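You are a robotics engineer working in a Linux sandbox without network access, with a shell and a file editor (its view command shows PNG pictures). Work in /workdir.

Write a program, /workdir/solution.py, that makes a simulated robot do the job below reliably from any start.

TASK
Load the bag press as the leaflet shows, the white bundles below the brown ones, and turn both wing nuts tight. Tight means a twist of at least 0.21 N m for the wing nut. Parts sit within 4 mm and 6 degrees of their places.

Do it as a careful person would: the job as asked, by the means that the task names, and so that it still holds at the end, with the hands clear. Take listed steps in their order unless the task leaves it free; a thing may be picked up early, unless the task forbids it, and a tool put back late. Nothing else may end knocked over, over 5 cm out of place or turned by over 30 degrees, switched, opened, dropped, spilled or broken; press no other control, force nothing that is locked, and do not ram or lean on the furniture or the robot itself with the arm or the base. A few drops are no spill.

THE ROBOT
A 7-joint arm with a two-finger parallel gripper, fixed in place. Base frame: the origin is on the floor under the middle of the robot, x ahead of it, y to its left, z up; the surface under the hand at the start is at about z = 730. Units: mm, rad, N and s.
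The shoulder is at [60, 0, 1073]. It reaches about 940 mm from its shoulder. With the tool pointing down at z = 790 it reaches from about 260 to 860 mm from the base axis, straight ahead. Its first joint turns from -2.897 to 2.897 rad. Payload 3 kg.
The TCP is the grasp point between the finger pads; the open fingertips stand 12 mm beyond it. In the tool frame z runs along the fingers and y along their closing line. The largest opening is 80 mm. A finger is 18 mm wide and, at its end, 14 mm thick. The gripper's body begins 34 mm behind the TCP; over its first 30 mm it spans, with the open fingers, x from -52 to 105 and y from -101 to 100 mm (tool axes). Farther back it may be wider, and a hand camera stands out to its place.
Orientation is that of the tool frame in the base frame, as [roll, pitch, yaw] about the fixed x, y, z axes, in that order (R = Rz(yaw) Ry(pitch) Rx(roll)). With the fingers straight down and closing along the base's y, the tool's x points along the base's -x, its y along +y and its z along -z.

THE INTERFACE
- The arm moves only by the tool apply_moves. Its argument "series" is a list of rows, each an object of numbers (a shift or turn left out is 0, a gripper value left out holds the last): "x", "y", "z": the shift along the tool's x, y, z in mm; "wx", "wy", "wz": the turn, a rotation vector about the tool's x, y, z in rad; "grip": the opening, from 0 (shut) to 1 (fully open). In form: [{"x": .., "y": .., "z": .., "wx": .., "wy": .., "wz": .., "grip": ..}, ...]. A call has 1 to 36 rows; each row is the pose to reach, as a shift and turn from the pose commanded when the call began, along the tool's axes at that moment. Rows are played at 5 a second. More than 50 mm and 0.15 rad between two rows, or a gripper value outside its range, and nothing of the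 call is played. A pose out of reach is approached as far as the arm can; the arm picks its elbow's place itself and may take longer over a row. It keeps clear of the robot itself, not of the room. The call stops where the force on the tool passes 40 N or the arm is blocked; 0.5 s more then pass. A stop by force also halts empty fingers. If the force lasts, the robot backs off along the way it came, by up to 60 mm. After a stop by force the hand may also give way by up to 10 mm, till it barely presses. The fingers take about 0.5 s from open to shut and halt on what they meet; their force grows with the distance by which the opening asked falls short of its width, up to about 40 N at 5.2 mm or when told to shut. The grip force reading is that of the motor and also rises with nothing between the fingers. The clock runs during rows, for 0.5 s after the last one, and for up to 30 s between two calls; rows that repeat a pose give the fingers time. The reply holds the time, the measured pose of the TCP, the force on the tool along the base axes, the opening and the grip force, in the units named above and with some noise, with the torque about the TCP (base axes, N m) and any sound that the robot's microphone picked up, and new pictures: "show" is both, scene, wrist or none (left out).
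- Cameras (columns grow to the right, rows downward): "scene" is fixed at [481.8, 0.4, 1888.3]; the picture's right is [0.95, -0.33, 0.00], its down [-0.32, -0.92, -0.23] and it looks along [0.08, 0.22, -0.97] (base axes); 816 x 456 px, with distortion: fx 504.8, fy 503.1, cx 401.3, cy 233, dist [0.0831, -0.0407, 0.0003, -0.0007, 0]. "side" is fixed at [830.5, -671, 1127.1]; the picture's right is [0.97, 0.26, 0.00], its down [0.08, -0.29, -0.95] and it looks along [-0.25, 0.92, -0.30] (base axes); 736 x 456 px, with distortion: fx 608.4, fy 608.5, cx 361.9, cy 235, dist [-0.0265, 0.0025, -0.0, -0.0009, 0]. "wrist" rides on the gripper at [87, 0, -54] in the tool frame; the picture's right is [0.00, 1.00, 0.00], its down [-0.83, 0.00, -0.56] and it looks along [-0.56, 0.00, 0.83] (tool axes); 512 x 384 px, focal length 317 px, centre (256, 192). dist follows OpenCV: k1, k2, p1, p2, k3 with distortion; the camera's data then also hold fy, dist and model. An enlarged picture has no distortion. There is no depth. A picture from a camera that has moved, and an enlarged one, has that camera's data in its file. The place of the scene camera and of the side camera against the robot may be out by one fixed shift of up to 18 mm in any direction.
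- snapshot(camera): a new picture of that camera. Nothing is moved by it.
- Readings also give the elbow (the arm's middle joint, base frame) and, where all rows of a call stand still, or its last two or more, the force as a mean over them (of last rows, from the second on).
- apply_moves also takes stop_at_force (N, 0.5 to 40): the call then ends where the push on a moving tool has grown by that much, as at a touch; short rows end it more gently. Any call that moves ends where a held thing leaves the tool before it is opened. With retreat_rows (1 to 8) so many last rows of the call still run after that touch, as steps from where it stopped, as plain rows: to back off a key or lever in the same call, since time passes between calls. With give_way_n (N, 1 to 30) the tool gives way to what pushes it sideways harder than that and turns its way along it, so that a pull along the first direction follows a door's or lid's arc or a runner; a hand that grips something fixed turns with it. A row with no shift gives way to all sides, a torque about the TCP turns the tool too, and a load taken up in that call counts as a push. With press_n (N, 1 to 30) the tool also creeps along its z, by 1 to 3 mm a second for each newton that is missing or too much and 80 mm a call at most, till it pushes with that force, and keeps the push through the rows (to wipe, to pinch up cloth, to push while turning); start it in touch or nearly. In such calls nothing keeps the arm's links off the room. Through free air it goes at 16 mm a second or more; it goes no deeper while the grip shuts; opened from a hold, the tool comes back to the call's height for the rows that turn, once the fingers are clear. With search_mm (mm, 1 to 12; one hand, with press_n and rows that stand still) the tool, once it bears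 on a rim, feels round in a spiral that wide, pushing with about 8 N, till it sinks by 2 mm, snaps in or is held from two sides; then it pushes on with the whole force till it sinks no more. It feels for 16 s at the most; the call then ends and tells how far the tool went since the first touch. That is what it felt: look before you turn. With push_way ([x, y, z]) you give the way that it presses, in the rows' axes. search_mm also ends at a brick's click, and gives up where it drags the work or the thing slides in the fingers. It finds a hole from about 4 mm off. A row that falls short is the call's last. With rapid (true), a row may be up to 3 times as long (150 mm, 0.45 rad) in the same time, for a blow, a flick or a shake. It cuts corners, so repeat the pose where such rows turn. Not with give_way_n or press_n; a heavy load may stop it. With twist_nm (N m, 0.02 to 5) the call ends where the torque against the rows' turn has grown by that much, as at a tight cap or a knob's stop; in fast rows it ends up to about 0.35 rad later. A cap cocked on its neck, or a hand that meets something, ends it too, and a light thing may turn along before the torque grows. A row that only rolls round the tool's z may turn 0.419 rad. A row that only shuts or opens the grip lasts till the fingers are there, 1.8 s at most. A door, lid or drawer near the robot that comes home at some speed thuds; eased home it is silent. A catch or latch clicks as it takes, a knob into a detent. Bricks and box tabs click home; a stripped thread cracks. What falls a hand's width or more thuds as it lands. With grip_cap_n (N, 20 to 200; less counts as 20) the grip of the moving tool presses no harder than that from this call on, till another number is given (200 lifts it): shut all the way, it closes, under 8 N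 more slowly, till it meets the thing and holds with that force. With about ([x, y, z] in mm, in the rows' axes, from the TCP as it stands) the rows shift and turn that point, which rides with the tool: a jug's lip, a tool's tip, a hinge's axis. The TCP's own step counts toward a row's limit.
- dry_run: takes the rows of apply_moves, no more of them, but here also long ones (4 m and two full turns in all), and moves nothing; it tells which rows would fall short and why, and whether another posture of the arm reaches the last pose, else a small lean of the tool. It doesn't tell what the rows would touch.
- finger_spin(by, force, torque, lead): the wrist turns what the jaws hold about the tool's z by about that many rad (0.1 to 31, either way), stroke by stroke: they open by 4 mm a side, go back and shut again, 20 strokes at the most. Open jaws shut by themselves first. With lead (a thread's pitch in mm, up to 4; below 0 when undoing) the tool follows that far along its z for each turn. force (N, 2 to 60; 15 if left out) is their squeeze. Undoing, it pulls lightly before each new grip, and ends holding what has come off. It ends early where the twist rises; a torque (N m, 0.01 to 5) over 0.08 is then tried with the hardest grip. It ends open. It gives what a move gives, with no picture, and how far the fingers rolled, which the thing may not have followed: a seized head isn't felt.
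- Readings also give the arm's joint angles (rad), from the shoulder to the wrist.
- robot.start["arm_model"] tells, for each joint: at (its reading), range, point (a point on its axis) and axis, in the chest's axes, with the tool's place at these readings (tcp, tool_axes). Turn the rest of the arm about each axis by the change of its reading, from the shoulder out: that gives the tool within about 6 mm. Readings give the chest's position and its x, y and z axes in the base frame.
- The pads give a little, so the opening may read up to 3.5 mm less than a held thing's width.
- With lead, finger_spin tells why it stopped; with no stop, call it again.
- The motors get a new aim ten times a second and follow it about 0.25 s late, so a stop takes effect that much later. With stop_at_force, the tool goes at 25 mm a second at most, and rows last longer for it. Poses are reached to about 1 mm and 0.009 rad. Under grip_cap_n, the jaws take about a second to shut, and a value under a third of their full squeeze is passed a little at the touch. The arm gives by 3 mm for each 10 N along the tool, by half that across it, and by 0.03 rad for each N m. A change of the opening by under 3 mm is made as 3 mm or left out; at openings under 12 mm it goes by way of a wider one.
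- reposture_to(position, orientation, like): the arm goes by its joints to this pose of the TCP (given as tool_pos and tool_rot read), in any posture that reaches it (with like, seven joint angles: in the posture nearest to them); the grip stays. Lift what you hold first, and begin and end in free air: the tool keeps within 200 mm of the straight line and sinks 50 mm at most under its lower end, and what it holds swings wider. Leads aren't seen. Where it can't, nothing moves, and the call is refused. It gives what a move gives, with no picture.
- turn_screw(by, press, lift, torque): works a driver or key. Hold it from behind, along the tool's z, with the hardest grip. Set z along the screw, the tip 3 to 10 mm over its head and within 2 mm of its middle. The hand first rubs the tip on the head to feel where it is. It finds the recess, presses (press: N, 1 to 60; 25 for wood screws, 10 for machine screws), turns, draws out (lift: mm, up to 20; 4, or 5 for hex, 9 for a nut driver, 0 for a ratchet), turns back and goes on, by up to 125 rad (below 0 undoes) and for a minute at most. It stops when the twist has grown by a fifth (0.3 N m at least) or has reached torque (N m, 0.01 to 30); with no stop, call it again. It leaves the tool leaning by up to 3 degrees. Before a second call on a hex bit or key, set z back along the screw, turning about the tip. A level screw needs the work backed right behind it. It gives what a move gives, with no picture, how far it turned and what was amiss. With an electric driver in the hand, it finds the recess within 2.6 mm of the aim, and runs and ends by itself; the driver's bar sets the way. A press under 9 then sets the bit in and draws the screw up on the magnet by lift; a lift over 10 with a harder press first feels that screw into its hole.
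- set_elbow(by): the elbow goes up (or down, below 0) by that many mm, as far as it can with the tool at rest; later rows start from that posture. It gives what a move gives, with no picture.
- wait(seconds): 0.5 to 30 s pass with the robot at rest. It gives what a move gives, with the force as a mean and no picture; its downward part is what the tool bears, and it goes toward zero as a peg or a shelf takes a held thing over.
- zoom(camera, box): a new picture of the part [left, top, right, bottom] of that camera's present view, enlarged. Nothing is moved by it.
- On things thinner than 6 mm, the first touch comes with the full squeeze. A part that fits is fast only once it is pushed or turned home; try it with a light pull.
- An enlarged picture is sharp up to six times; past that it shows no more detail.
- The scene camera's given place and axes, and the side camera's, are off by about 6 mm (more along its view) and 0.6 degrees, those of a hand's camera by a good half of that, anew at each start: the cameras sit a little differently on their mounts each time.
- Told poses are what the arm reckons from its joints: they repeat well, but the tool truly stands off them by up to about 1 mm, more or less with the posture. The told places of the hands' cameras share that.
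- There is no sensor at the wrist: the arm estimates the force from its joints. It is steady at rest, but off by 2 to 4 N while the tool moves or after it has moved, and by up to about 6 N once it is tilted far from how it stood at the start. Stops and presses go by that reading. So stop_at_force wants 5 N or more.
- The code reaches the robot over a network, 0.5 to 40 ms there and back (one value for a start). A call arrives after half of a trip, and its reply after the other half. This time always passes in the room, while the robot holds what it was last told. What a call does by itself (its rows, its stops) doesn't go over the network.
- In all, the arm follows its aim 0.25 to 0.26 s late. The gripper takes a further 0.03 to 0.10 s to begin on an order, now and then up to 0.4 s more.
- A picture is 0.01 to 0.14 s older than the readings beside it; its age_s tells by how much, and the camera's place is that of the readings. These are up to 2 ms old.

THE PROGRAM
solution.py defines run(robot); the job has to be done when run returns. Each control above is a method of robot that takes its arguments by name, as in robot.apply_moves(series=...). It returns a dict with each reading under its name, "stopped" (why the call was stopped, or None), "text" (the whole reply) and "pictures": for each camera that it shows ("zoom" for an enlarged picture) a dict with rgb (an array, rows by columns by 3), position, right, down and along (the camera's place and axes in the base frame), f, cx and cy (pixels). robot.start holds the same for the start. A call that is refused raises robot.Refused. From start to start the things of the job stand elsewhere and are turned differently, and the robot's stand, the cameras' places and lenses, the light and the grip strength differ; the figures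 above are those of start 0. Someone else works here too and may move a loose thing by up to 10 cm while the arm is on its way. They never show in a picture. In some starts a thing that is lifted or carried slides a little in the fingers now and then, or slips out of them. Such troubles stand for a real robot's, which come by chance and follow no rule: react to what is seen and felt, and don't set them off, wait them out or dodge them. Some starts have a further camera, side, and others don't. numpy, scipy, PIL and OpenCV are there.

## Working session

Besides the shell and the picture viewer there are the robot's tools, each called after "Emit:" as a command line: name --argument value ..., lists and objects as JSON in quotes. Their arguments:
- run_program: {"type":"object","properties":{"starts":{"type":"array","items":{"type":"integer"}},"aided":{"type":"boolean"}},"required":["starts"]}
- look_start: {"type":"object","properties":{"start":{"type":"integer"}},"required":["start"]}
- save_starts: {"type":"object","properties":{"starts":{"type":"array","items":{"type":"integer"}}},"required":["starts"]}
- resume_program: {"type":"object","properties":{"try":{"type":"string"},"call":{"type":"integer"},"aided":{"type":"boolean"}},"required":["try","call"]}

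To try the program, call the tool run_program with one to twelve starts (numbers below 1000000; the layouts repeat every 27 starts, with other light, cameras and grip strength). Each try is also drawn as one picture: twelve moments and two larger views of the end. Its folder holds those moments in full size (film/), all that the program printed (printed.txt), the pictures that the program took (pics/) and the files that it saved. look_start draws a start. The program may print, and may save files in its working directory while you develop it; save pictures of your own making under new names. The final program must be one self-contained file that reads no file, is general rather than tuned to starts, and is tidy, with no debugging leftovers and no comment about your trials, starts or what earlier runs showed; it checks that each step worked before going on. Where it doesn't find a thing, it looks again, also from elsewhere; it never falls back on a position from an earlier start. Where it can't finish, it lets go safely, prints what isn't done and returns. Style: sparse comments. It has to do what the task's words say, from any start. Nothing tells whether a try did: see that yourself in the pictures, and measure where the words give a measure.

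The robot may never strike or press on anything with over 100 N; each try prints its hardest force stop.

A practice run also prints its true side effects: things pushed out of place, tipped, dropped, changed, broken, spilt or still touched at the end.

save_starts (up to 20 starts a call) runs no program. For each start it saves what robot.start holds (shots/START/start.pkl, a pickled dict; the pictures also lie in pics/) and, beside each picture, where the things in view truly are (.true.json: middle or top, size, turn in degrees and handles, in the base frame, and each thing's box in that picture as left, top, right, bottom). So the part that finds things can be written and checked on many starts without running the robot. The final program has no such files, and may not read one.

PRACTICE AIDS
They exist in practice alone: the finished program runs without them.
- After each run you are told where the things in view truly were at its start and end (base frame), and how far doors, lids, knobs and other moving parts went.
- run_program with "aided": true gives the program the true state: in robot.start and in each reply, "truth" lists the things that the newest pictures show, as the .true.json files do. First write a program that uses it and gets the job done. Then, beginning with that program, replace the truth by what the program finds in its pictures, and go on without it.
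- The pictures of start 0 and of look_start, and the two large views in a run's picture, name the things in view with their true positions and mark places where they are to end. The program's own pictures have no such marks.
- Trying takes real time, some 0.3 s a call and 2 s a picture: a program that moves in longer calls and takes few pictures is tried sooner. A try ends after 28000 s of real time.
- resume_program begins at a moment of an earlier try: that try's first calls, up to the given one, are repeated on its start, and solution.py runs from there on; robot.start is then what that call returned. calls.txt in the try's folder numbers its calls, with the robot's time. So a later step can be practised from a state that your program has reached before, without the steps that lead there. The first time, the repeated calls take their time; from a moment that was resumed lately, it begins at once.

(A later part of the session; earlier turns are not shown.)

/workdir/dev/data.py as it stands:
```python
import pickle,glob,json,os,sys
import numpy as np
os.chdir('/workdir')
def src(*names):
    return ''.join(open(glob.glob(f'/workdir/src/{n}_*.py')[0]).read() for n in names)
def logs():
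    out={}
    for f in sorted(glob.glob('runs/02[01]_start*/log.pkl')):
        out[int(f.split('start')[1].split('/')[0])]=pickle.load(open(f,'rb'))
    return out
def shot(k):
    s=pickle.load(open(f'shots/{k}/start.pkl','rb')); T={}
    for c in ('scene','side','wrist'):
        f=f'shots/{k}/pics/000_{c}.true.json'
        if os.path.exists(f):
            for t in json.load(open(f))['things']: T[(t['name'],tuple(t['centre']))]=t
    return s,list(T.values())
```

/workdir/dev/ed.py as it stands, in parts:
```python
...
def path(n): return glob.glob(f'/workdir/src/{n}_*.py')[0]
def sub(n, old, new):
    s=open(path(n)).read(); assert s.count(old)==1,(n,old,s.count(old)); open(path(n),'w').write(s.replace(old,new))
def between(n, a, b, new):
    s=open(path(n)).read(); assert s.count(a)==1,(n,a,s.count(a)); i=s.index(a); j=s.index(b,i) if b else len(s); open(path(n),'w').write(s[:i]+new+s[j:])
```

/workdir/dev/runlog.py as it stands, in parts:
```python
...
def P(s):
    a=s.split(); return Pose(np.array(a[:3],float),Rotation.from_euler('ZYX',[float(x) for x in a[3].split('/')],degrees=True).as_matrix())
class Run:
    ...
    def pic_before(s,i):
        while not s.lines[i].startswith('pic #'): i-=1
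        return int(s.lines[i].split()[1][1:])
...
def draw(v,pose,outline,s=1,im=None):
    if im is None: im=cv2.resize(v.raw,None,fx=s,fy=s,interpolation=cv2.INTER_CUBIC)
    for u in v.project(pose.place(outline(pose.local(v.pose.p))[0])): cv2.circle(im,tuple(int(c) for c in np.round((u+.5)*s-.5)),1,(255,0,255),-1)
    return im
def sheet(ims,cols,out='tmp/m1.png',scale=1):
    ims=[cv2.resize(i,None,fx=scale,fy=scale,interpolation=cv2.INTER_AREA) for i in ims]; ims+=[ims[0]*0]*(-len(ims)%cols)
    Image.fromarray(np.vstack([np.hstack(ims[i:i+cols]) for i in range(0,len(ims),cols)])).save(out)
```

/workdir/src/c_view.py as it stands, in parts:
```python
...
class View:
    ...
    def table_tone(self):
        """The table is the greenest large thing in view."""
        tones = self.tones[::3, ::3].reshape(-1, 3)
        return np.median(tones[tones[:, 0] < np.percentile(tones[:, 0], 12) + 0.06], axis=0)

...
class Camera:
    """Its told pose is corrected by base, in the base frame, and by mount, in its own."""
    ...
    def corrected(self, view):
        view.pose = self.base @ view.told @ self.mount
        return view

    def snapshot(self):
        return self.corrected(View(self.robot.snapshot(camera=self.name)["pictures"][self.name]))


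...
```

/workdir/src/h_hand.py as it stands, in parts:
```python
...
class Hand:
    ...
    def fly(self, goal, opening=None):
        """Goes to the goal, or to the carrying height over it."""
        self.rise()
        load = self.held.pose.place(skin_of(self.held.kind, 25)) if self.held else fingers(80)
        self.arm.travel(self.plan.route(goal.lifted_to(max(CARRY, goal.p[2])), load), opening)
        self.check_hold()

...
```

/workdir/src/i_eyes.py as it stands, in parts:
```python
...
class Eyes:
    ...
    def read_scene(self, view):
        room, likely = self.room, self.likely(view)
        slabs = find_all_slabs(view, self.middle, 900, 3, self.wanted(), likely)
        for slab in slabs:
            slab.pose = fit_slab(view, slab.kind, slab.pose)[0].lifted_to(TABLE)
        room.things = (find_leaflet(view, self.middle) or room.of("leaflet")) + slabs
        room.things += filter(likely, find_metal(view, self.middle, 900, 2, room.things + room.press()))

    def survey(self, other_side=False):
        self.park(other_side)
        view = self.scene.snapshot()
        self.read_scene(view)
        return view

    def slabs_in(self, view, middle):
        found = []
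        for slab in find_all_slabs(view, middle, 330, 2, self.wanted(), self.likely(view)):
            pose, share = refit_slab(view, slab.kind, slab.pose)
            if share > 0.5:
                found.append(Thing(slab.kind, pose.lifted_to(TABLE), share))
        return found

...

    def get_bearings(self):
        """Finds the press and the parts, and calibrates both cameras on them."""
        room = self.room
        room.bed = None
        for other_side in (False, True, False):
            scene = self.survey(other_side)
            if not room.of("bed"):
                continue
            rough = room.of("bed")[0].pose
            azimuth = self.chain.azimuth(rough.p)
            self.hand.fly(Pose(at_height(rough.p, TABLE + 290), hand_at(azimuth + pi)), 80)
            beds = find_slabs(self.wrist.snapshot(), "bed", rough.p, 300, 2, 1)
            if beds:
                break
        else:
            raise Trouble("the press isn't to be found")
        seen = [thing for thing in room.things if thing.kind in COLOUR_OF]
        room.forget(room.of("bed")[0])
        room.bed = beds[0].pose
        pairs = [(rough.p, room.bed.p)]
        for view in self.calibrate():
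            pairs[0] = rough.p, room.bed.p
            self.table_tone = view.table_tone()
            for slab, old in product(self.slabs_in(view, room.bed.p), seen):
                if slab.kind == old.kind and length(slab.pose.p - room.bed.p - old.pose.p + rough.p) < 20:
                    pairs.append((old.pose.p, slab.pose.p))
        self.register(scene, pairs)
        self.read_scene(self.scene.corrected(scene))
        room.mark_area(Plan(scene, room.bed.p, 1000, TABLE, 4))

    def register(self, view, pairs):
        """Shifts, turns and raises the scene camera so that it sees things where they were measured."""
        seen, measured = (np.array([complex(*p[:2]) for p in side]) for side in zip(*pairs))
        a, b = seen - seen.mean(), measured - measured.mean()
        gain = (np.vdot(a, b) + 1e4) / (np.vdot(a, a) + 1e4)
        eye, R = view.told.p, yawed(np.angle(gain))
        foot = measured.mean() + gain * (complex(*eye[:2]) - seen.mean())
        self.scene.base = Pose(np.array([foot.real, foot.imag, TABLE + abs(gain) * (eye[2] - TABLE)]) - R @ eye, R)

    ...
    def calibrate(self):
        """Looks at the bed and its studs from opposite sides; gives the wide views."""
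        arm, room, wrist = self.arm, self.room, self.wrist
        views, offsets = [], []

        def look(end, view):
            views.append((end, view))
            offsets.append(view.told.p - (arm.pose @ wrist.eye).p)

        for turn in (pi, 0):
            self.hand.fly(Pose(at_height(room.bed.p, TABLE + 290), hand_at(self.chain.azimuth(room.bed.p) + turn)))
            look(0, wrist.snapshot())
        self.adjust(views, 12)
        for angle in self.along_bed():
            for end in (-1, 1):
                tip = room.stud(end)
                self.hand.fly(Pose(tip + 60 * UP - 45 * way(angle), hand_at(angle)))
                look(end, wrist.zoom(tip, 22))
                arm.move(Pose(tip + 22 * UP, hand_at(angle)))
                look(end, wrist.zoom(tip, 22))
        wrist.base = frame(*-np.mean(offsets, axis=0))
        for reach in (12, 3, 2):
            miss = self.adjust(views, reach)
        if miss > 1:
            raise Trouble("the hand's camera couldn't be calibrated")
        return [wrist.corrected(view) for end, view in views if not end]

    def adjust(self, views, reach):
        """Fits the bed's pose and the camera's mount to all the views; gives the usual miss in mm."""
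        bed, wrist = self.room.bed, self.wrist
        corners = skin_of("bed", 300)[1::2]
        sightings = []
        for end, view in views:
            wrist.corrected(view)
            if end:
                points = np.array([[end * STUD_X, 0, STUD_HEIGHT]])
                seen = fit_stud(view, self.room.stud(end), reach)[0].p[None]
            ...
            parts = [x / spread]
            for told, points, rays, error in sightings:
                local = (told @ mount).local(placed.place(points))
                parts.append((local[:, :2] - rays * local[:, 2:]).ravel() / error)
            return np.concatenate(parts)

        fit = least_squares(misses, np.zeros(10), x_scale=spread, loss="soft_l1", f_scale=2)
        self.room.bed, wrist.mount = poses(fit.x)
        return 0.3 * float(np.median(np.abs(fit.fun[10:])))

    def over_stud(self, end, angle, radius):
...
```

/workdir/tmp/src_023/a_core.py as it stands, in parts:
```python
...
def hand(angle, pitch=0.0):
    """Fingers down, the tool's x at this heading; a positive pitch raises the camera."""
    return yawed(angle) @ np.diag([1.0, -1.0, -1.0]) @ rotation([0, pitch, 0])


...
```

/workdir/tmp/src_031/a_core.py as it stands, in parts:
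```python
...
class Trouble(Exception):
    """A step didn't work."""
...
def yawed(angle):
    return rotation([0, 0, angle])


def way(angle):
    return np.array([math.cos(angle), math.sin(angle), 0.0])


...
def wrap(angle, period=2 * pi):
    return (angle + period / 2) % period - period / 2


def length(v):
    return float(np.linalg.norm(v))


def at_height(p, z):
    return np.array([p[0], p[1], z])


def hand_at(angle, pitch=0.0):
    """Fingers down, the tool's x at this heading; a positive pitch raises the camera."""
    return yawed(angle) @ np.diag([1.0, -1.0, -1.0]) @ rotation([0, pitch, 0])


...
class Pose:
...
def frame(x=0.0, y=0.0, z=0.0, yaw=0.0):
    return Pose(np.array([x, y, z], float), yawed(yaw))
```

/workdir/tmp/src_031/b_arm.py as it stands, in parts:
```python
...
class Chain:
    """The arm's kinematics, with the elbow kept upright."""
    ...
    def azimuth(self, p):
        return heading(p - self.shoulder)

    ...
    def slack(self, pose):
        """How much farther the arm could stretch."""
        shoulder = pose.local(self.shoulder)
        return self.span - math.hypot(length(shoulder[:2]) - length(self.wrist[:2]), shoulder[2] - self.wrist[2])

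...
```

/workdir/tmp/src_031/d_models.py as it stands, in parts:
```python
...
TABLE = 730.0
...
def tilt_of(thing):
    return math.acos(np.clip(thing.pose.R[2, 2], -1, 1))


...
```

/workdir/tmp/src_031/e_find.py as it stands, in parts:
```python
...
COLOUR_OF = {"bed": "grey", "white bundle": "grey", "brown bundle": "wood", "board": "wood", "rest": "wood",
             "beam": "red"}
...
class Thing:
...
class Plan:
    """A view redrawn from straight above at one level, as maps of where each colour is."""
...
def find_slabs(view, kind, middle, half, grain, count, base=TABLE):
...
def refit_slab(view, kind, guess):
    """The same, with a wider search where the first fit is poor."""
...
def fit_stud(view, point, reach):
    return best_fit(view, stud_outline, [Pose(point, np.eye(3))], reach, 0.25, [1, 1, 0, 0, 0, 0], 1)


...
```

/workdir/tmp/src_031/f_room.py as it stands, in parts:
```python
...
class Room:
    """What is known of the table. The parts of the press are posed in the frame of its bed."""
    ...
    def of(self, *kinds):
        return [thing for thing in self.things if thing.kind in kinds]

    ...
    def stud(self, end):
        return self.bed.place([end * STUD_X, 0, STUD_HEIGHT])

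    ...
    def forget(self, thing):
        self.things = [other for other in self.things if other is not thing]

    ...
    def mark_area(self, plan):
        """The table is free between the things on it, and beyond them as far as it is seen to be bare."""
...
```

```bash
cd /workdir; for d in runs/03[13]_start*; do echo $d $(grep '= adjust' $d/log.txt | tail -1 | sed 's/.*->//'); done; cat dev/ed.py
```

```text
runs/031_start12 0.18 <534.9 412.2 729.9 136.1/0.0/0.0> <-1.2 -1.1 -7.9 -0.0/0.1/0.1> <-0.5 -0.5 0.1 0.0/0.0/0.0>
runs/031_start13 0.17 <401.9 497.9 730.1 139.7/0.0/0.0> <-0.5 -3.3 2.6 -0.1/-0.1/-0.1> <-0.8 -0.1 0.0 0.0/0.0/0.0>
runs/031_start16 0.13 <414.6 333.4 730.0 143.5/0.0/0.0> <-0.5 1.1 -1.4 -0.1/0.2/0.5> <-0.8 0.4 0.1 0.0/0.0/0.0>
runs/031_start25 0.12 <528.4 330.6 729.9 129.8/0.0/0.0> <-0.8 0.1 -3.5 -0.2/-0.2/0.2> <0.8 -0.4 0.0 0.0/0.0/0.0>
runs/031_start26 0.31 <455.4 449.6 730.1 140.2/0.0/0.0> <1.9 -5.8 0.2 0.1/0.1/-0.4> <0.6 -0.7 0.1 0.0/0.0/0.0>
runs/031_start9 0.17 <448.3 385.4 729.9 140.1/0.0/0.0> <-2.6 -1.6 -6.7 -0.1/-0.1/0.3> <-0.7 -0.1 0.2 0.0/0.0/0.0>
runs/033_start27 0.18 <448.0 342.5 730.0 138.4/0.0/0.0> <-1.1 -0.7 -2.7 0.4/0.0/-0.6> <-0.5 0.7 -0.2 0.0/0.0/0.0>
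runs/033_start29 0.22 <458.5 467.4 730.0 137.0/0.0/0.0> <1.5 -0.0 3.4 0.3/-0.1/0.0> <0.1 0.7 -0.2 0.0/0.0/0.0>
runs/033_start31 0.16 <370.7 371.9 729.9 135.1/0.0/0.0> <2.0 -1.4 -6.8 -0.3/0.2/0.1> <-0.5 0.6 0.0 0.0/0.0/0.0>
runs/033_start32 0.16 <489.6 360.0 730.1 114.2/0.0/0.0> <-2.4 -4.5 3.0 -0.1/-0.2/0.1> <0.1 -0.9 0.2 0.0/0.0/0.0>
runs/033_start34 0.30 <550.0 -52.3 730.0 91.3/0.0/0.0> <-5.0 -2.7 -0.1 0.4/1.0/-0.4> <-0.6 0.8 0.1 0.0/0.0/0.0>
runs/033_start35 0.20 <402.7 346.1 730.0 127.2/0.0/0.0> <1.3 -1.4 -3.6 0.0/0.1/0.6> <0.9 -0.1 0.0 0.0/0.0/0.0>
runs/033_start37 0.13 <487.8 409.9 730.0 130.9/0.0/0.0> <0.6 -0.1 -0.8 0.3/-0.4/0.5> <-0.6 0.8 -0.1 0.0/0.0/0.0>
runs/033_start38 0.19 <675.8 -27.7 730.1 84.3/0.0/0.0> <0.3 -0.5 8.6 -0.1/-0.4/-0.3> <0.7 -0.1 0.0 0.0/0.0/0.0>
runs/033_start41 0.30 <462.9 443.0 730.0 127.3/0.0/0.0> <-1.0 -1.5 -2.3 2.6/-0.9/-0.8> <-0.5 -0.8 0.1 0.0/0.0/0.0>
runs/033_start42
runs/033_start44 0.28 <532.4 397.8 730.0 135.2/0.0/0.0> <-2.7 0.5 -0.7 0.0/0.2/-0.1> <0.7 -0.1 -0.1 0.0/0.0/0.0>
runs/033_start45 0.16 <465.8 381.1 730.1 136.6/0.0/0.0> <-0.1 -5.2 -0.6 -0.1/0.4/-0.2> <0.8 0.2 0.1 0.0/0.0/0.0>
import glob
def path(n): return glob.glob(f'/workdir/src/{n}_*.py')[0]
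def sub(n, old, new):
    s=open(path(n)).read(); assert s.count(old)==1,(n,old,s.count(old)); open(path(n),'w').write(s.replace(old,new))
def between(n, a, b, new):
    s=open(path(n)).read(); assert s.count(a)==1,(n,a,s.count(a)); i=s.index(a); j=s.index(b,i) if b else len(s); open(path(n),'w').write(s[:i]+new+s[j:])
```

```bash
cd /workdir; cp -r src tmp/src_033; cat > tmp/e.py <<'E'
exec(open('dev/ed.py').read())
between('i','    def get_bearings(self):','    def register(self','''    def get_bearings(self):
        """Finds the press and the parts, and calibrates both cameras on them."""
        room = self.room
        room.bed = None
        self.scene.base = self.wrist.base = self.wrist.mount = frame()
        for other_side in (False, True):
            scene = self.survey(other_side)
            if room.of("bed"):
                break
        else:
            raise Trouble("the press isn't to be found")
        seen = [thing for thing in room.things if thing.kind in COLOUR_OF]
        room.bed = rough = room.of("bed")[0].pose
        room.forget(room.of("bed")[0])
        views = self.calibrate()
        self.table_tone = views[0].table_tone()
        pairs = [(rough.p, room.bed.p)]
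        for view in views:
            for slab, old in product(self.slabs_in(view, room.bed.p), seen):
                if slab.kind == old.kind and length(slab.pose.p - room.bed.p - old.pose.p + rough.p) < 20:
                    pairs.append((old.pose.p, slab.pose.p))
        self.register(scene, pairs)
        self.read_scene(self.scene.corrected(scene))
        room.mark_area(Plan(scene, room.bed.p, 1000, TABLE, 4))

''')
sub('i','''        for turn in (pi, 0):
            self.hand.fly(Pose(at_height(room.bed.p, TABLE + 290), hand_at(self.chain.azimuth(room.bed.p) + turn)))
            look(0, wrist.snapshot())
''','''        for angle in self.chain.azimuth(room.bed.p) + np.array([pi, 0]):
            self.hand.fly(Pose(at_height(room.bed.p + 80 * way(angle), TABLE + 290), hand_at(angle)), 80)
            view = wrist.snapshot()
            look(0, view)
            guesses = [room.bed] + [bed.pose for bed in find_slabs(view, "bed", room.bed.p, 300, 2, 1)]
            room.bed, share = max((refit_slab(view, "bed", guess) for guess in guesses), key=lambda pair: pair[1])
            if share < 0.5:
                raise Trouble("the press isn't where it seemed to be")
''')
sub('i','''        if miss > 1:''','''        if miss > 2:''')
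sub('i','gives the usual miss in mm.','gives the worst miss at a stud, in mm.')
sub('i','''        return 0.3 * float(np.median(np.abs(fit.fun[10:])))
''','''        return 0.3 * float(np.abs(fit.fun[26:]).max(initial=0))
''')
E
python3 tmp/e.py; cat > tmp/a.py <<'E'
exec(open('dev/runlog.py').read()); exec(src('g','h','i'))
class O: pass
for d in sorted(glob.glob('runs/03[13]_start*')):
    if '42' in d: continue
    r=Run(d[5:]); ks=list(r.files)[2:12]
    e=Eyes.__new__(Eyes); e.room=Room(); e.room.bed=r.bed; e.wrist=Camera(None,'wrist'); e.wrist.base=r.base; e.wrist.mount=r.mount
    views=list(zip((0,0,-1,-1,1,1,-1,-1,1,1),[r.view(k) for k in ks]))
    m=e.adjust(views,2)
    print(d,round(m,2),np.array([fit_stud(v,e.room.stud(end),2)[1] if end else refit_slab(v,'bed',e.room.bed)[1] for end,v in views]))
E
python3 tmp/a.py
```

```text
runs/031_start12 0.44 [0.76 0.66 0.92 0.67 0.84 0.7  0.79 0.78 0.88 0.77]
runs/031_start13 0.44 [0.7  0.81 0.9  0.67 0.84 0.68 0.92 0.75 0.91 0.77]
runs/031_start16 0.4 [0.74 0.59 0.92 0.63 0.84 0.61 0.84 0.7  0.8  0.7 ]
runs/031_start25 0.43 [0.72 0.74 0.93 0.69 0.91 0.65 0.89 0.77 0.85 0.77]
runs/031_start26 0.35 [0.68 0.56 0.92 0.62 0.84 0.62 0.85 0.67 0.81 0.71]
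runs/031_start9 0.42 [0.81 0.68 0.9  0.68 0.91 0.67 0.82 0.76 0.87 0.72]
runs/033_start27 0.36 [0.69 0.74 0.88 0.63 0.87 0.64 0.89 0.73 0.85 0.69]
runs/033_start29 0.6 [0.68 0.87 0.92 0.66 0.78 0.63 0.88 0.75 0.9  0.78]
runs/033_start31 0.39 [0.73 0.86 0.86 0.74 0.75 0.68 0.73 0.76 0.79 0.77]
runs/033_start32 0.45 [0.71 0.61 0.92 0.64 0.81 0.71 0.82 0.71 0.89 0.75]
runs/033_start34 2.28 [0.66 0.41 0.14 0.15 0.19 0.37 0.61 0.66 0.   0.01]
runs/033_start35 0.37 [0.67 0.66 0.87 0.76 0.77 0.72 0.85 0.8  0.86 0.78]
runs/033_start37 0.38 [0.71 0.76 0.91 0.69 0.87 0.6  0.9  0.78 0.84 0.72]
runs/033_start38 0.62 [0.69 0.75 0.88 0.65 0.79 0.7  0.8  0.71 0.89 0.72]
runs/033_start41 2.7 [0.65 0.45 0.82 0.56 0.15 0.15 0.15 0.18 0.21 0.72]
runs/033_start44 0.51 [0.66 0.57 0.84 0.65 0.86 0.72 0.86 0.76 0.83 0.77]
runs/033_start45 0.42 [0.69 0.62 0.83 0.53 0.75 0.53 0.77 0.73 0.8  0.7 ]
```

```bash
cd /workdir; cat > tmp/e.py <<'E'
exec(open('dev/ed.py').read())
sub('i','''        if miss > 2:''','''        if miss > 1.3:''')
sub('i','''            if share < 0.5:
                raise Trouble("the press isn't where''','''            if share < 0.45:
                raise Trouble("the press isn't where''')
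sub('i','''        return 0.3 * float(np.abs(fit.fun[26:]).max(initial=0))
''','''        at_studs = fit.fun[len(fit.fun) - 2 * sum(end != 0 for end, _ in views):]
        return 0.3 * float(np.abs(at_studs).max(initial=0))
''')
E
python3 tmp/e.py; cat > dev/t_off.py <<'E'
exec(open('/workdir/dev/runlog.py').read())
def Q(s):
    a=s.split(); return np.array(a[:3],float), radians(float(a[3].lstrip('h').split('/')[0]))
for d in sorted(glob.glob('runs/'+sys.argv[1])):
    out=[]
    for l in open(d+'/log.txt'):
        l=l.strip(); m=re.findall(r'<([^<>]*)>',l)
        if l.startswith('fit '): fit=Q(m[0])
        if l.startswith('> take'): th=Q(m[0]); g=Q(m[1]); sgn=math.cos(th[1]-g[1]); shift=length((th[0]-g[0])[:2])
        if l.startswith('< hold_over'): tool=Q(m[0])
        if l.startswith('= find_studs'): bed=Q(m[0])
        if l.startswith('= top_slab') and 'bundle' in l:
            p,y=Q(m[0]); e=(p-bed[0])@yawed(tool[1]); out.append('%s%2.0f c(%4.1f %4.1f) e(%4.1f %4.1f %4.1f)'%(l[11],shift,sgn*fit[0][0],sgn*fit[0][1],e[0],e[1],math.degrees(wrap(y-bed[1],pi))))
    print(d[-2:],' | '.join(out[:5]))
E
python3 dev/t_off.py '03[13]_start*'
```

```text
12 w20 c( 0.3 -0.1) e( 0.3 -1.1  0.0) | w20 c( 0.2 -0.3) e( 0.4  0.5 -0.2) | b40 c(-0.4  0.1) e(-0.3 -0.1 -0.4) | b20 c( 0.6 -0.2) e( 1.1 -0.1  0.0)
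13 w20 c(-0.1  0.1) e( 0.4 -0.7  0.2) | w20 c(-0.5  0.3) e(-0.8  0.5 -0.1) | b20 c( 1.6 -0.0) e( 1.5 -0.4 -0.1) | b20 c(-0.1 -0.3) e(-0.6  0.1 -0.2)
16 w20 c(-0.1 -0.2) e(-0.3 -1.1 -0.3) | w20 c(-0.1 -0.0) e(-0.5  0.6  0.0) | b20 c(-0.1 -0.3) e(-0.1  0.1  0.0) | b40 c( 1.2 -0.0) e( 1.2 -0.5 -0.3)Traceback (most recent call last):
  File "/workdir/dev/t_off.py", line 13, in <module>
    p,y=Q(m[0]); e=(p-bed[0])@yawed(tool[1]); out.append('%s%2.0f c(%4.1f %4.1f) e(%4.1f %4.1f %4.1f)'%(l[11],shift,sgn*fit[0][0],sgn*fit[0][1],e[0],e[1],math.degrees(wrap(y-bed[1],pi))))
          ~^^^
IndexError: list index out of range
```

```bash
cd /workdir; sed -i "s/and 'bundle' in l:/and 'bundle' in l and m:/" dev/t_off.py; python3 dev/t_off.py '03[13]_start*'
```

```text
12 w20 c( 0.3 -0.1) e( 0.3 -1.1  0.0) | w20 c( 0.2 -0.3) e( 0.4  0.5 -0.2) | b40 c(-0.4  0.1) e(-0.3 -0.1 -0.4) | b20 c( 0.6 -0.2) e( 1.1 -0.1  0.0)
13 w20 c(-0.1  0.1) e( 0.4 -0.7  0.2) | w20 c(-0.5  0.3) e(-0.8  0.5 -0.1) | b20 c( 1.6 -0.0) e( 1.5 -0.4 -0.1) | b20 c(-0.1 -0.3) e(-0.6  0.1 -0.2)
16 w20 c(-0.1 -0.2) e(-0.3 -1.1 -0.3) | w20 c(-0.1 -0.0) e(-0.5  0.6  0.0) | b20 c(-0.1 -0.3) e(-0.1  0.1  0.0) | b40 c( 1.2 -0.0) e( 1.2 -0.5 -0.3)
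25 w20 c( 0.2 -0.0) e( 0.3 -0.1 -0.3) | w20 c( 0.9 -0.1) e( 0.9  0.3  0.1) | b20 c( 0.0  0.1) e(-0.1 -0.8 -0.3) | b20 c(-0.1  0.2) e( 0.7 -0.3 -0.1)
26 w20 c( 1.1  0.1) e(-0.1  0.8  1.3) | w20 c( 1.8  0.2) e( 1.2 -0.7 -0.1) | b20 c( 1.3  0.2) e( 0.8 -0.2  0.0) | b20 c( 1.5 -0.2) e( 1.0 -0.9 -0.1)
t9 w20 c( 0.4  0.4) e(-0.7 -0.2  0.3) | w20 c( 0.1  0.1) e(-0.0 -0.1  0.0) | b40 c( 0.0  0.4) e(-0.2  0.2  0.3) | b20 c( 0.1  0.2) e( 0.8  0.7  0.0)
27 w20 c(-0.1 -0.1) e(-0.6  0.0  0.0) | w20 c( 0.1 -0.0) e(-0.3 -0.4  0.1) | b20 c( 0.2  0.1) e( 0.9 -0.1 -0.1) | b20 c( 0.2 -0.3) e(-0.8  0.1 -0.3)
29 w20 c(-0.0 -0.1) e(-0.4  1.0  0.3) | w20 c(-0.4  1.0) e(-0.3 -0.8  0.0) | b20 c(-0.0  0.5) e( 1.3  0.5  0.3) | b20 c( 0.4  0.1) e( 1.4 -0.3  0.0)
31 w20 c( 0.4  0.1) e( 0.6  0.1  0.1) | w20 c( 0.1 -0.1) e(-0.5 -0.5 -0.1) | b20 c(-0.0  0.0) e(-0.7  0.3  0.5) | b20 c( 0.6  0.2) e( 0.4 -0.2 -0.1)
32 w20 c( 0.2 -0.2) e(-0.4 -0.8  0.2) | w20 c( 1.8 -0.2) e( 2.1 -0.9  0.2) | b20 c( 0.7  0.1) e(-0.0  0.7 -0.3) | b20 c( 1.7  0.2) e( 9.1  0.6  0.0) | b20 c( 0.4 -0.0) e( 1.0 -0.1  0.1)
34 w40 c( 2.1  1.5) e(-0.4 -10.6 -6.6) | w30 c( 2.2  1.1) e( 1.2  2.0 -0.3)
35 w20 c(-0.3 -0.6) e(-0.1 -0.5  0.0) | w20 c( 0.1 -0.4) e(-0.8 -0.1  0.1) | b20 c(-0.4 -0.0) e( 0.1  0.2  0.1) | b20 c( 0.5 -0.5) e(-0.6  0.7  0.1)
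37 w20 c(-0.3 -0.2) e(-1.3 -0.7  0.3) | w20 c( 1.9  0.2) e( 1.2 -0.4 -0.2) | b20 c( 0.2  0.0) e( 0.6 -0.1  0.0) | b20 c(-0.3  0.4) e(-0.6  0.8  0.0)
38 w20 c( 0.2 -0.1) e( 0.2 -0.8 -0.4) | w30 c( 1.4 -0.0) e( 0.3  0.4  0.3) | b20 c( 0.5 -0.3) e(-1.3  0.1  0.6) | b20 c( 2.1  0.0) e( 1.8 -0.5  0.3)
41 w20 c( 2.3 -1.3) e( 2.0  3.1  0.1) | w20 c( 2.0 -1.5) e(-2.3  2.0 -3.8) | w20 c( 3.3 -0.1) e(-2.0  2.3 -4.2) | w20 c( 3.6 -0.2) e(-1.6  2.3 -4.2) | w20 c( 3.4 -0.0) e(-1.9  2.6 -4.0)
42 
44 w20 c(-1.3 -0.4) e(-0.6  0.1 -0.1) | w20 c(-1.0  0.2) e(-0.1 -0.6  0.6) | b20 c(-1.0 -0.4) e(-0.3  0.8  0.2) | b20 c(-1.2 -0.2) e( 0.9 -0.5 -0.1)
45 w20 c(-0.1 -0.0) e(-15.3 -26.5  0.2) | w20 c( 0.5 -0.1) e(-0.1  1.4  0.1) | w20 c( 0.3 -0.0) e(-0.1  0.4 -0.1) | b30 c(-0.0 -0.3) e(-0.0 -0.8 -0.4) | b20 c( 0.1  0.1) e( 1.3 -0.3  0.1)
```

```bash
cd /workdir; for s in 27 37; do echo == $s; dev/lg 033_start$s | grep -B12 -A6 -E '^(!!|STOP)' | head -70; done
```

```text
== 27
= top_slab brown bundle -> brown bundle<449.0 341.6 795.8 138.2>0.67
< slab_laid True
> lay_slab board #179
> measure_slab board<840.3 6.8 730.0 7.1>0.89 #179
= slabs_in . [840.3, 6.8, 730.0] -> [board<840.6 6.9 730.0 7.1>0.90]
< measure_slab board<840.6 6.9 730.0 7.1>0.90
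> pick board<840.6 6.9 730.0 7.1>0.90 G<820.7 4.4 743.5 h7.1/0.0>68 #184
= settle <820.7 4.4 785.5 h7.1/0.0> <820.6 4.5 785.2 h7.2/-0.1>
> check board<840.6 6.9 730.0 7.1>0.90 #188
fit <0.9 -1.9 -0.0 0.5> 0.36
> take board<840.6 6.9 730.0 7.1>0.90 G<820.7 4.4 743.5 h7.1/0.0>68 #189
= lower 743.50 8 -> False <821.7 4.8 752.5 h7.2/0.0> F [-0.3, 0.7, 0.9] T -0.15 op 68.00 4: the force on the tool chang
!! take the hand met something over the board
> recover #190
= grip 80 -> 80.00 <820.7 4.0 924.3 h7.2/0.0> F [1.1, 0.0, 0.9] T -0.12 op 80.00 
> slab_laid board #192
. fit_stud 0.93
= stud_tip -1 5.56 -> [529.0, 270.6, 872.0]
. fit_stud 0.93
== 37
= top_slab white bundle -> white bundle<489.0 409.7 743.8 131.3>0.77
< slab_laid True
> lay_slab board #63
> measure_slab board<659.5 289.4 730.0 42.1>0.90 #63
= slabs_in . [659.5, 289.4, 730.0] -> [board<658.3 288.5 730.0 42.0>0.95]
< measure_slab board<658.3 288.5 730.0 42.0>0.95
> pick board<658.3 288.5 730.0 42.0>0.95 G<688.1 315.2 743.5 h-138.0/0.0>68 #66
= settle <688.1 315.2 785.5 h-138.0/0.0> <688.0 315.3 784.9 h-138.0/0.0>
> check board<658.3 288.5 730.0 42.0>0.95 #72
fit <0.1 0.3 -0.2 0.0> 0.99
> take board<658.3 288.5 730.0 42.0>0.95 G<688.1 315.2 743.5 h-138.0/0.0>68 #73
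= lower 743.50 8 -> False <688.5 315.1 752.3 h-138.4/-0.1> F [-2.2, 2.5, 0.4] T -0.08 op 67.90 4: the force on the tool chang
!! take the hand met something over the board
> recover #74
= grip 80 -> 80.10 <688.2 314.4 924.6 h-138.3/-0.1> F [-0.6, 2.4, -1.0] T -0.17 op 80.10 
> slab_laid board #76
. fit_stud 0.94
= stud_tip -1 5.43 -> [558.4, 328.4, 872.0]
. fit_stud 0.94
```

```bash
cd /workdir; for s in 44 38; do echo == $s; dev/lg 033_start$s | grep -B14 -A8 -E '^(!!|STOP)' | head -90; done
```

```text
== 44
= stud_tip -1 2.36 -> [608.9, 322.2, 872.0]
. fit_stud 0.83
= stud_tip 1 2.36 -> [456.0, 474.3, 872.0]
= find_studs <532.4 398.2 730.0 135.2>
= top_slab white bundle -> white bundle<532.8 397.7 743.8 135.1>0.71
< slab_laid True
> lay_slab board #60
> measure_slab board<723.9 121.2 730.0 43.7>0.89 #60
= slabs_in . [723.9, 121.2, 730.0] -> [board<728.5 117.4 730.0 44.2>0.83 board<825.2 54.0 730.0 45.6>0.76]
< measure_slab board<728.5 117.4 730.0 44.2>0.83
> pick board<728.5 117.4 730.0 44.2>0.83 G<742.9 131.4 743.5 h-135.8/0.0>68 #62
= settle <742.9 131.4 785.5 h-135.8/0.0> <742.9 130.7 785.5 h-135.9/-0.1>
> check board<728.5 117.4 730.0 44.2>0.83 #68
fit <0.2 -4.2 -0.2 0.3> 0.55
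!! check the board isn't where it was
> recover #69
= grip 80 -> 80.00 <741.5 131.0 925.0 h-135.9/-0.3> F [1.9, -0.9, -0.4] T 0.11 op 80.00 
> slab_laid board #71
. fit_stud 0.88
= stud_tip -1 5.50 -> [609.2, 321.3, 872.0]
. fit_stud 0.88
= stud_tip 1 5.50 -> [456.0, 473.8, 872.0]
= find_studs <532.6 397.6 730.0 135.1>
--
. fit_stud 0.87
= stud_tip -1 5.50 -> [609.3, 321.6, 872.0]
. fit_stud 0.88
= stud_tip 1 5.50 -> [456.5, 473.6, 872.0]
= find_studs <532.9 397.6 730.0 135.2>
= top_slab board -> board<532.5 397.8 812.0 135.1>0.68
< slab_laid True
> lay_slab brown bundle #231
> measure_slab brown bundle<243.5 793.7 730.0 171.3>0.90 #231
= slabs_in . [243.5, 793.7, 730.0] -> [brown bundle<236.3 796.8 730.0 170.7>0.60]
< measure_slab brown bundle<236.3 796.8 730.0 170.7>0.60
= drag brown bundle<236.3 796.8 730.0 170.7>0.60 -> [<241.5 798.8 759.9 h20.7/15.0> [[-11.7, 2.6, 0.0] [-26.0, -6.5, 0.0] [-40.3, -15.6, 0.0] [-42.9, -27.4, 0.0]]]
> drag brown bundle<236.3 796.8 730.0 170.7>0.60 <241.5 798.8 759.9 h20.7/15.0> [[-11.7, 2.6, 0.0] [-26.0, -6.5, 0.0] [-40.3, -15.6, 0.0] [-42.9, -27.4, 0.0]] #234
= lower 756.92 6 -> False <240.8 798.9 759.9 h20.6/15.0> F [0.3, 1.9, -0.2] T 0.17 op 0.00 2: the force on the tool chang
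STOP #240 stopped in row 2: the force on the tool passed its limit at 40 N (the readings are from after the stop); the commanded pose is now the measured one
> measure_slab brown bundle<235.5 797.0 730.0 170.7>0.60 #241
= slabs_in . [235.5, 797.0, 730.0] -> [brown bundle<236.2 797.0 730.0 170.7>0.58]
< measure_slab brown bundle<236.2 797.0 730.0 170.7>0.58
= drag brown bundle<236.2 797.0 730.0 170.7>0.58 -> [<241.4 799.0 759.9 h20.7/15.0> [[-11.7, 2.6, 0.0] [-26.0, -6.5, 0.0] [-40.3, -15.7, 0.0] [-42.9, -27.4, 0.0]]]
> drag brown bundle<236.2 797.0 730.0 170.7>0.58 <241.4 799.0 759.9 h20.7/15.0> [[-11.7, 2.6, 0.0] [-26.0, -6.5, 0.0] [-40.3, -15.7, 0.0] [-42.9, -27.4, 0.0]] #245
= lower 756.92 6 -> False <241.7 798.7 759.9 h21.1/15.1> F [1.1, 0.0, 1.0] T 0.22 op 0.00 2: the force on the tool chang
> measure_slab brown bundle<193.7 770.5 730.0 170.7>0.58 #252
= slabs_in . [193.7, 770.5, 730.0] -> [brown bundle<195.6 771.9 730.0 171.3>0.76]
--
= identify . metal<386.8 617.5 730.0 0.0>0.39 -> washer<385.7 614.7 745.9 -0.0/0.0/-0.1>0.91
< measure_metal washer<386.3 615.0 746.0 0.0>0.89
> pick washer<386.3 615.0 746.0 0.0>0.89 G<386.3 615.0 756.0 h32.5/0.0>40 #351
= settle <386.3 615.0 788.0 h32.5/0.0> <386.2 614.9 788.3 h32.6/0.0>
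> check washer<386.3 615.0 746.0 0.0>0.89 #355
fit <0.3 0.9 0.1 -0.0/-0.0/0.1> 0.96
> take washer<386.3 615.0 746.0 0.0>0.89 G<386.3 615.0 756.0 h32.5/0.0>40 #356
= lower 756.00 8 -> True <386.2 615.0 755.7 h32.6/0.0> F [1.0, -0.1, -0.1] T 0.20 op 39.70 
= grip 0 -> 29.10 <386.2 615.0 755.8 h32.6/0.0> F [0.9, -0.1, -0.1] T 0.20 op 29.10 
> hold_over [<455.7 474.6 860.0 0.0> <455.7 474.6 860.0 15.0> <455.7 474.6 860.0 30.0> <455.7 474.6 860.0 45.0> +20] 3 #359
= in_hand washer [0.3, 0.3, -0.1] [-0.0, 0.4, -0.0] 0.96
= settle <455.3 474.8 884.7 h17.6/-0.4> <455.1 474.6 884.6 h17.4/-0.5>
< hold_over <455.3 474.8 869.7 h17.6/-0.4>
= lower 870.70 8 -> False <455.1 474.4 880.8 h17.4/-0.5> F [-0.4, -0.2, -1.0] T 0.00 op 29.10 1: the force on the tool chang
!! put_washer the washer doesn't go down
> recover #367
> set_down <386.3 615.0 756.0 h32.5/0.0> #367
= lower 756.00 7 -> True <385.8 614.7 756.6 h32.4/0.2> F [-0.3, -1.2, -0.3] T 0.16 op 29.10 
= grip 43.10 -> 43.10 <385.9 614.7 756.6 h32.4/0.2> F [-0.3, -1.2, -0.1] T 0.15 op 43.10 
< set_down washer<386.4 614.7 746.9 -0.2/-0.5/0.4>1.00
= grip 80 -> 80.00 <386.4 615.1 925.6 h32.4/0.2> F [0.3, -0.9, -0.5] T 0.10 op 80.00 
. fit_washer [<456.6 473.1 860.0 0.0> 0.13]
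= washer_on 1 -> False
--
= grip 63.30 -> 63.20 <220.4 526.2 754.2 h-44.9/-27.9> F [0.5, -2.4, 2.6] T 0.16 op 63.20 
< set_down nut<220.4 526.3 733.4 134.0/23.9/-0.7>1.00
< raise_nut nut<220.4 526.3 733.4 134.0/23.9/-0.7>1.00
> measure_metal nut<220.4 526.3 733.4 134.0/23.9/-0.7>1.00 #481
. fit_nut [<225.3 523.3 732.4 140.2/-6.8/-4.5> 0.60]
. fit_washer [<227.2 525.1 730.0 -0.0/0.0/-0.0> 0.34]
. greyness 1.00
= identify . nut<220.4 526.3 733.4 134.0/23.9/-0.7>1.00 -> nut<225.3 523.3 732.4 140.2/-6.8/-4.5>0.60
< measure_metal nut<226.6 525.2 732.5 140.7/-8.3/-14.1>0.49
< stand_nut [nut<226.6 525.2 732.5 140.7/-8.3/-14.1>0.49 G<225.8 520.0 750.7 h-39.3/0.0>62]
> pick nut<226.6 525.2 732.5 140.7/-8.3/-14.1>0.49 G<225.8 520.0 750.7 h-39.3/0.0>62 #486
= settle <225.8 520.0 782.7 h-39.3/0.0> <226.3 520.3 782.8 h-39.2/0.1>
> check nut<226.6 525.2 732.5 140.7/-8.3/-14.1>0.49 #492
fit <0.9 -0.7 0.5 -0.3/0.4/0.6> 0.17
!! check the nut isn't where it was
> recover #493
= grip 80 -> 80.00 <226.2 519.6 925.2 h-39.2/0.1> F [1.2, -1.6, -2.6] T -0.07 op 80.00 
. best_fit [<609.2 315.2 869.1 90.2> 0.22]
== 38
> pick nut<550.9 254.6 731.4 160.8/6.5/-6.7>0.52 G<548.2 253.2 750.2 h-19.2/0.0>62 #526
= settle <548.2 253.2 782.2 h-19.2/0.0> <548.3 253.6 782.1 h-19.2/-0.1>
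> check nut<550.9 254.6 731.4 160.8/6.5/-6.7>0.52 #530
fit <-1.1 -0.2 -1.0 -0.1/-1.4/1.0> 0.47
> take nut<550.9 254.6 731.4 160.8/6.5/-6.7>0.52 G<548.2 253.2 750.2 h-19.2/0.0>62 #531
= lower 750.20 8 -> True <548.1 253.6 750.5 h-19.2/-0.1> F [0.8, 0.2, 0.6] T 0.16 op 62.00 
= grip 0 -> 49.20 <548.3 253.4 750.4 h-19.2/-0.1> F [1.0, 0.0, 0.7] T 0.15 op 49.20 
> hold_over [<686.5 79.6 872.1 -175.2>] 3 #534
= in_hand nut [0.0, 0.0, 0.0] [0.0, 0.0, 0.0] 0.42
= settle <686.6 80.3 894.2 h4.1/-6.6> <686.3 79.7 894.2 h4.3/-6.8>
< hold_over <686.6 80.3 891.2 h4.1/-6.6>
= lower 887.23 7 -> False <687.0 80.1 893.1 h4.3/-6.8> F [-0.8, -1.2, 1.6] T 0.03 op 49.20 2: the force on the tool chang
= roll 4.90 0 0.25 -> True <687.4 80.1 892.0 h84.1/-7.9> F [1.1, 0.0, 5.4] T 0.04 op 49.20 
= pull <686.2 79.6 893.5 h84.4/-8.0> F [-1.6, -1.2, 0.0] T -0.09 op 49.20 
!! start_nut the nut doesn't take on the thread
> recover #544
> set_down <548.2 253.2 750.2 h-19.2/0.0> #544
= lower 750.20 7 -> True <549.7 253.3 750.1 h-19.5/0.3> F [1.3, 1.1, 0.8] T 0.20 op 49.20 
= grip 63.20 -> 63.20 <549.7 253.3 750.2 h-19.5/0.3> F [1.2, 1.2, 1.0] T 0.20 op 63.20 
< set_down nut<552.3 254.0 731.3 160.4/6.9/-6.7>1.00
= grip 80 -> 80.00 <548.1 252.6 925.0 h-19.6/0.4> F [-0.3, 1.9, -1.1] T 0.01 op 80.00 
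. best_fit [<691.6 77.0 868.7 16.0> 0.27]
= nut_on 1
```

```bash
cd /workdir; cat > tmp/a.py <<'E'
exec(open('/workdir/dev/runlog.py').read())
ch=Chain(shot(0)[0])
for d in sorted(glob.glob('runs/0[23]*_start*')):
    if not os.path.exists(d+'/log.txt'): continue
    L=[l.strip() for l in open(d+'/log.txt')]
    for i,l in enumerate(L):
        if l.startswith('> drag'):
            m=re.findall(r'<([^<>]*)>',l)[1].split(); h,p=[float(x) for x in m[3][1:].split('/')]
            t=Pose(np.array(m[:3],float),hand_at(radians(h),radians(p)))
            st=[x for x in L[i+1:i+8] if x.startswith('STOP')]
            print(d[5:],l.split('<')[0][7:],'p%d'%p,'slack %.0f'%ch.slack(t),'rel %.0f'%wrap(h-math.degrees(ch.azimuth(t.p)),360),st[0][:40] if st else '')
    for i,l in enumerate(L):
        if l.startswith('STOP') and 'force' in l and not any(x.startswith('> drag') for x in L[i-8:i]): print('    other',d[5:],L[i-1][:80],l[:40])
E
python3 tmp/a.py | awk '{print}' | tail -80
```

```text
Traceback (most recent call last):
  File "/workdir/tmp/a.py", line 8, in <module>
    m=re.findall(r'<([^<>]*)>',l)[1].split(); h,p=[float(x) for x in m[3][1:].split('/')]
      ~~~~~~~~~~~~~~~~~~~~~~~~~~~^^^
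IndexError: list index out of range
```

```bash
cd /workdir; sed -i "s/if l.startswith('> drag'):/if l.startswith('> drag') and len(re.findall(r'<([^<>]*)>',l))>1:/" tmp/a.py; python3 tmp/a.py | tail -90
```

```text
025_start1 board p0 slack 55 rel 72 
025_start1 beam p15 slack 9 rel -19 
025_start12 white bundle p35 slack 27 rel -4 
025_start12 white bundle p35 slack 27 rel -4 
025_start12 white bundle p35 slack 10 rel 2 
025_start12 white bundle p25 slack 13 rel -38 
025_start12 beam p0 slack 38 rel -22 
025_start3 brown bundle p0 slack 213 rel 79 
025_start6 beam p25 slack 11 rel -29 STOP #247 stopped in row 7: the arm was 
025_start6 beam p15 slack 14 rel -22 STOP #275 stopped in row 3: the force on
025_start6 beam p15 slack 15 rel -22 STOP #286 stopped in row 2: the force on
025_start6 beam p15 slack 14 rel -22 
    other 025_start6 key stops so far 3, the hardest at 40 N STOP #287 stopped in row 1: the force on
029_start1 beam p15 slack 5 rel -34 
029_start1 beam p15 slack 5 rel -23 
029_start1 beam p-25 slack 27 rel -157 
029_start12 white bundle p25 slack 7 rel -20 
029_start3 brown bundle p0 slack 214 rel 79 
029_start6 beam p25 slack 18 rel 1 
029_start6 beam p15 slack 9 rel -27 STOP #275 stopped in row 3: the force on
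029_start6 beam p15 slack 9 rel -27 
031_start12 board p0 slack 117 rel -99 
031_start12 white bundle p25 slack 7 rel -19 
031_start12 beam p0 slack 38 rel -22 
031_start13 beam p0 slack 56 rel -7 
031_start16 board p0 slack 276 rel -127 
031_start16 white bundle p0 slack 6 rel 80 
031_start16 brown bundle p0 slack 312 rel 68 
031_start16 beam p15 slack 227 rel -2 STOP #347 stopped in row 1: the force on
031_start16 beam p15 slack 227 rel -2 
031_start16 beam p0 slack 149 rel 140 
031_start25 board p0 slack 156 rel 80 
031_start25 board p25 slack 11 rel -28 
031_start26 beam p0 slack 78 rel -13 
031_start9 board p15 slack 22 rel 55 
033_start27 brown bundle p15 slack 6 rel -57 
033_start27 beam p0 slack 50 rel 165 
033_start29 board p0 slack 172 rel -127 
033_start29 beam p0 slack 65 rel -13 
033_start37 beam p0 slack 90 rel -17 
033_start38 white bundle p15 slack 5 rel -60 
033_start38 beam p0 slack 52 rel -28 
033_start44 board p0 slack 201 rel 116 
033_start44 brown bundle p15 slack 5 rel -56 STOP #240 stopped in row 2: the force on
033_start44 brown bundle p15 slack 5 rel -57 
033_start45 board p0 slack 245 rel -143 
033_start45 beam p0 slack 119 rel -25 
```

```bash
cd /workdir; cat > tmp/a.py <<'E'
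exec(open('/workdir/dev/runlog.py').read())
ims=[]
for d in sorted(glob.glob('runs/033_start*')):
    if not open(d+'/log.txt').read().count('measure_metal nut'): continue
    r=Run(d[5:])
    for i,l in enumerate(r.lines):
        if l.startswith('< measure_metal nut'):
            m=re.findall(r'<([^<>]*)>',l)[-1]; a=m.split()
            if '/' not in a[3]: m+='/0/0'
            p=P(m); sh=float(l.split('>')[-1])
            if tilt_of(Thing('nut',p))<0.6:
                print(d[-2:],l[16:])
                if sh<0.56 and len(ims)<12:
                    ks=list(r.files); n=r.pic_before(i); k0=ks[ks.index(n)-1]
                    for k in (k0,n): ims.append(draw(r.view(k),p,nut_outline)[:384,:512])
print([i.shape for i in ims])
sheet([cv2.resize(i,(400,300)) for i in ims],4)
E
python3 tmp/a.py
```

```text
27 nut<94.3 548.2 730.0 149.7/0.0/0.0>0.61
27 nut<96.3 548.2 730.0 150.0/0.0/0.0>0.62
29 nut<165.7 540.5 730.0 14.1/0.0/0.0>0.59
29 nut<137.8 539.8 730.0 150.9/0.0/0.0>0.47
31 nut<584.5 164.5 730.0 104.9/0.0/0.0>0.64
31 nut<652.6 163.2 730.0 101.6/0.0/0.0>0.66
31 nut<581.9 154.1 730.0 74.8/0.0/0.0>0.66
32 nut<137.3 546.5 730.0 48.0/0.0/0.0>0.61
32 nut<600.2 90.0 731.2 79.7/-7.0/-4.0>0.58
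35 nut<56.9 553.9 730.0 90.8/0.0/0.0>0.63
35 nut<61.3 547.2 730.0 150.0/0.0/0.0>0.65
37 nut<214.0 526.6 731.3 140.5/-8.2/-0.2>0.55
37 nut<187.7 533.1 730.0 135.0/0.0/0.0>0.61
38 nut<551.7 254.3 731.5 161.1/6.5/-7.2>0.53
38 nut<550.9 254.6 731.4 160.8/6.5/-6.7>0.52
38 nut<552.3 253.1 731.4 159.8/7.1/-5.5>0.53
44 nut<226.6 525.2 732.5 140.7/-8.3/-14.1>0.49
44 nut<226.9 523.4 731.2 139.8/-6.7/-3.3>0.52
44 nut<196.1 540.7 730.0 58.4/0.0/0.0>0.57
45 nut<197.4 535.9 730.0 13.1/0.0/0.0>0.59
45 nut<191.9 532.8 730.0 76.0/0.0/0.0>0.58
[(384, 512, 3), (384, 512, 3), (384, 512, 3), (384, 512, 3), (384, 512, 3), (384, 512, 3), (384, 512, 3), (384, 512, 3), (384, 512, 3), (384, 512, 3), (384, 512, 3), (384, 512, 3)]
```

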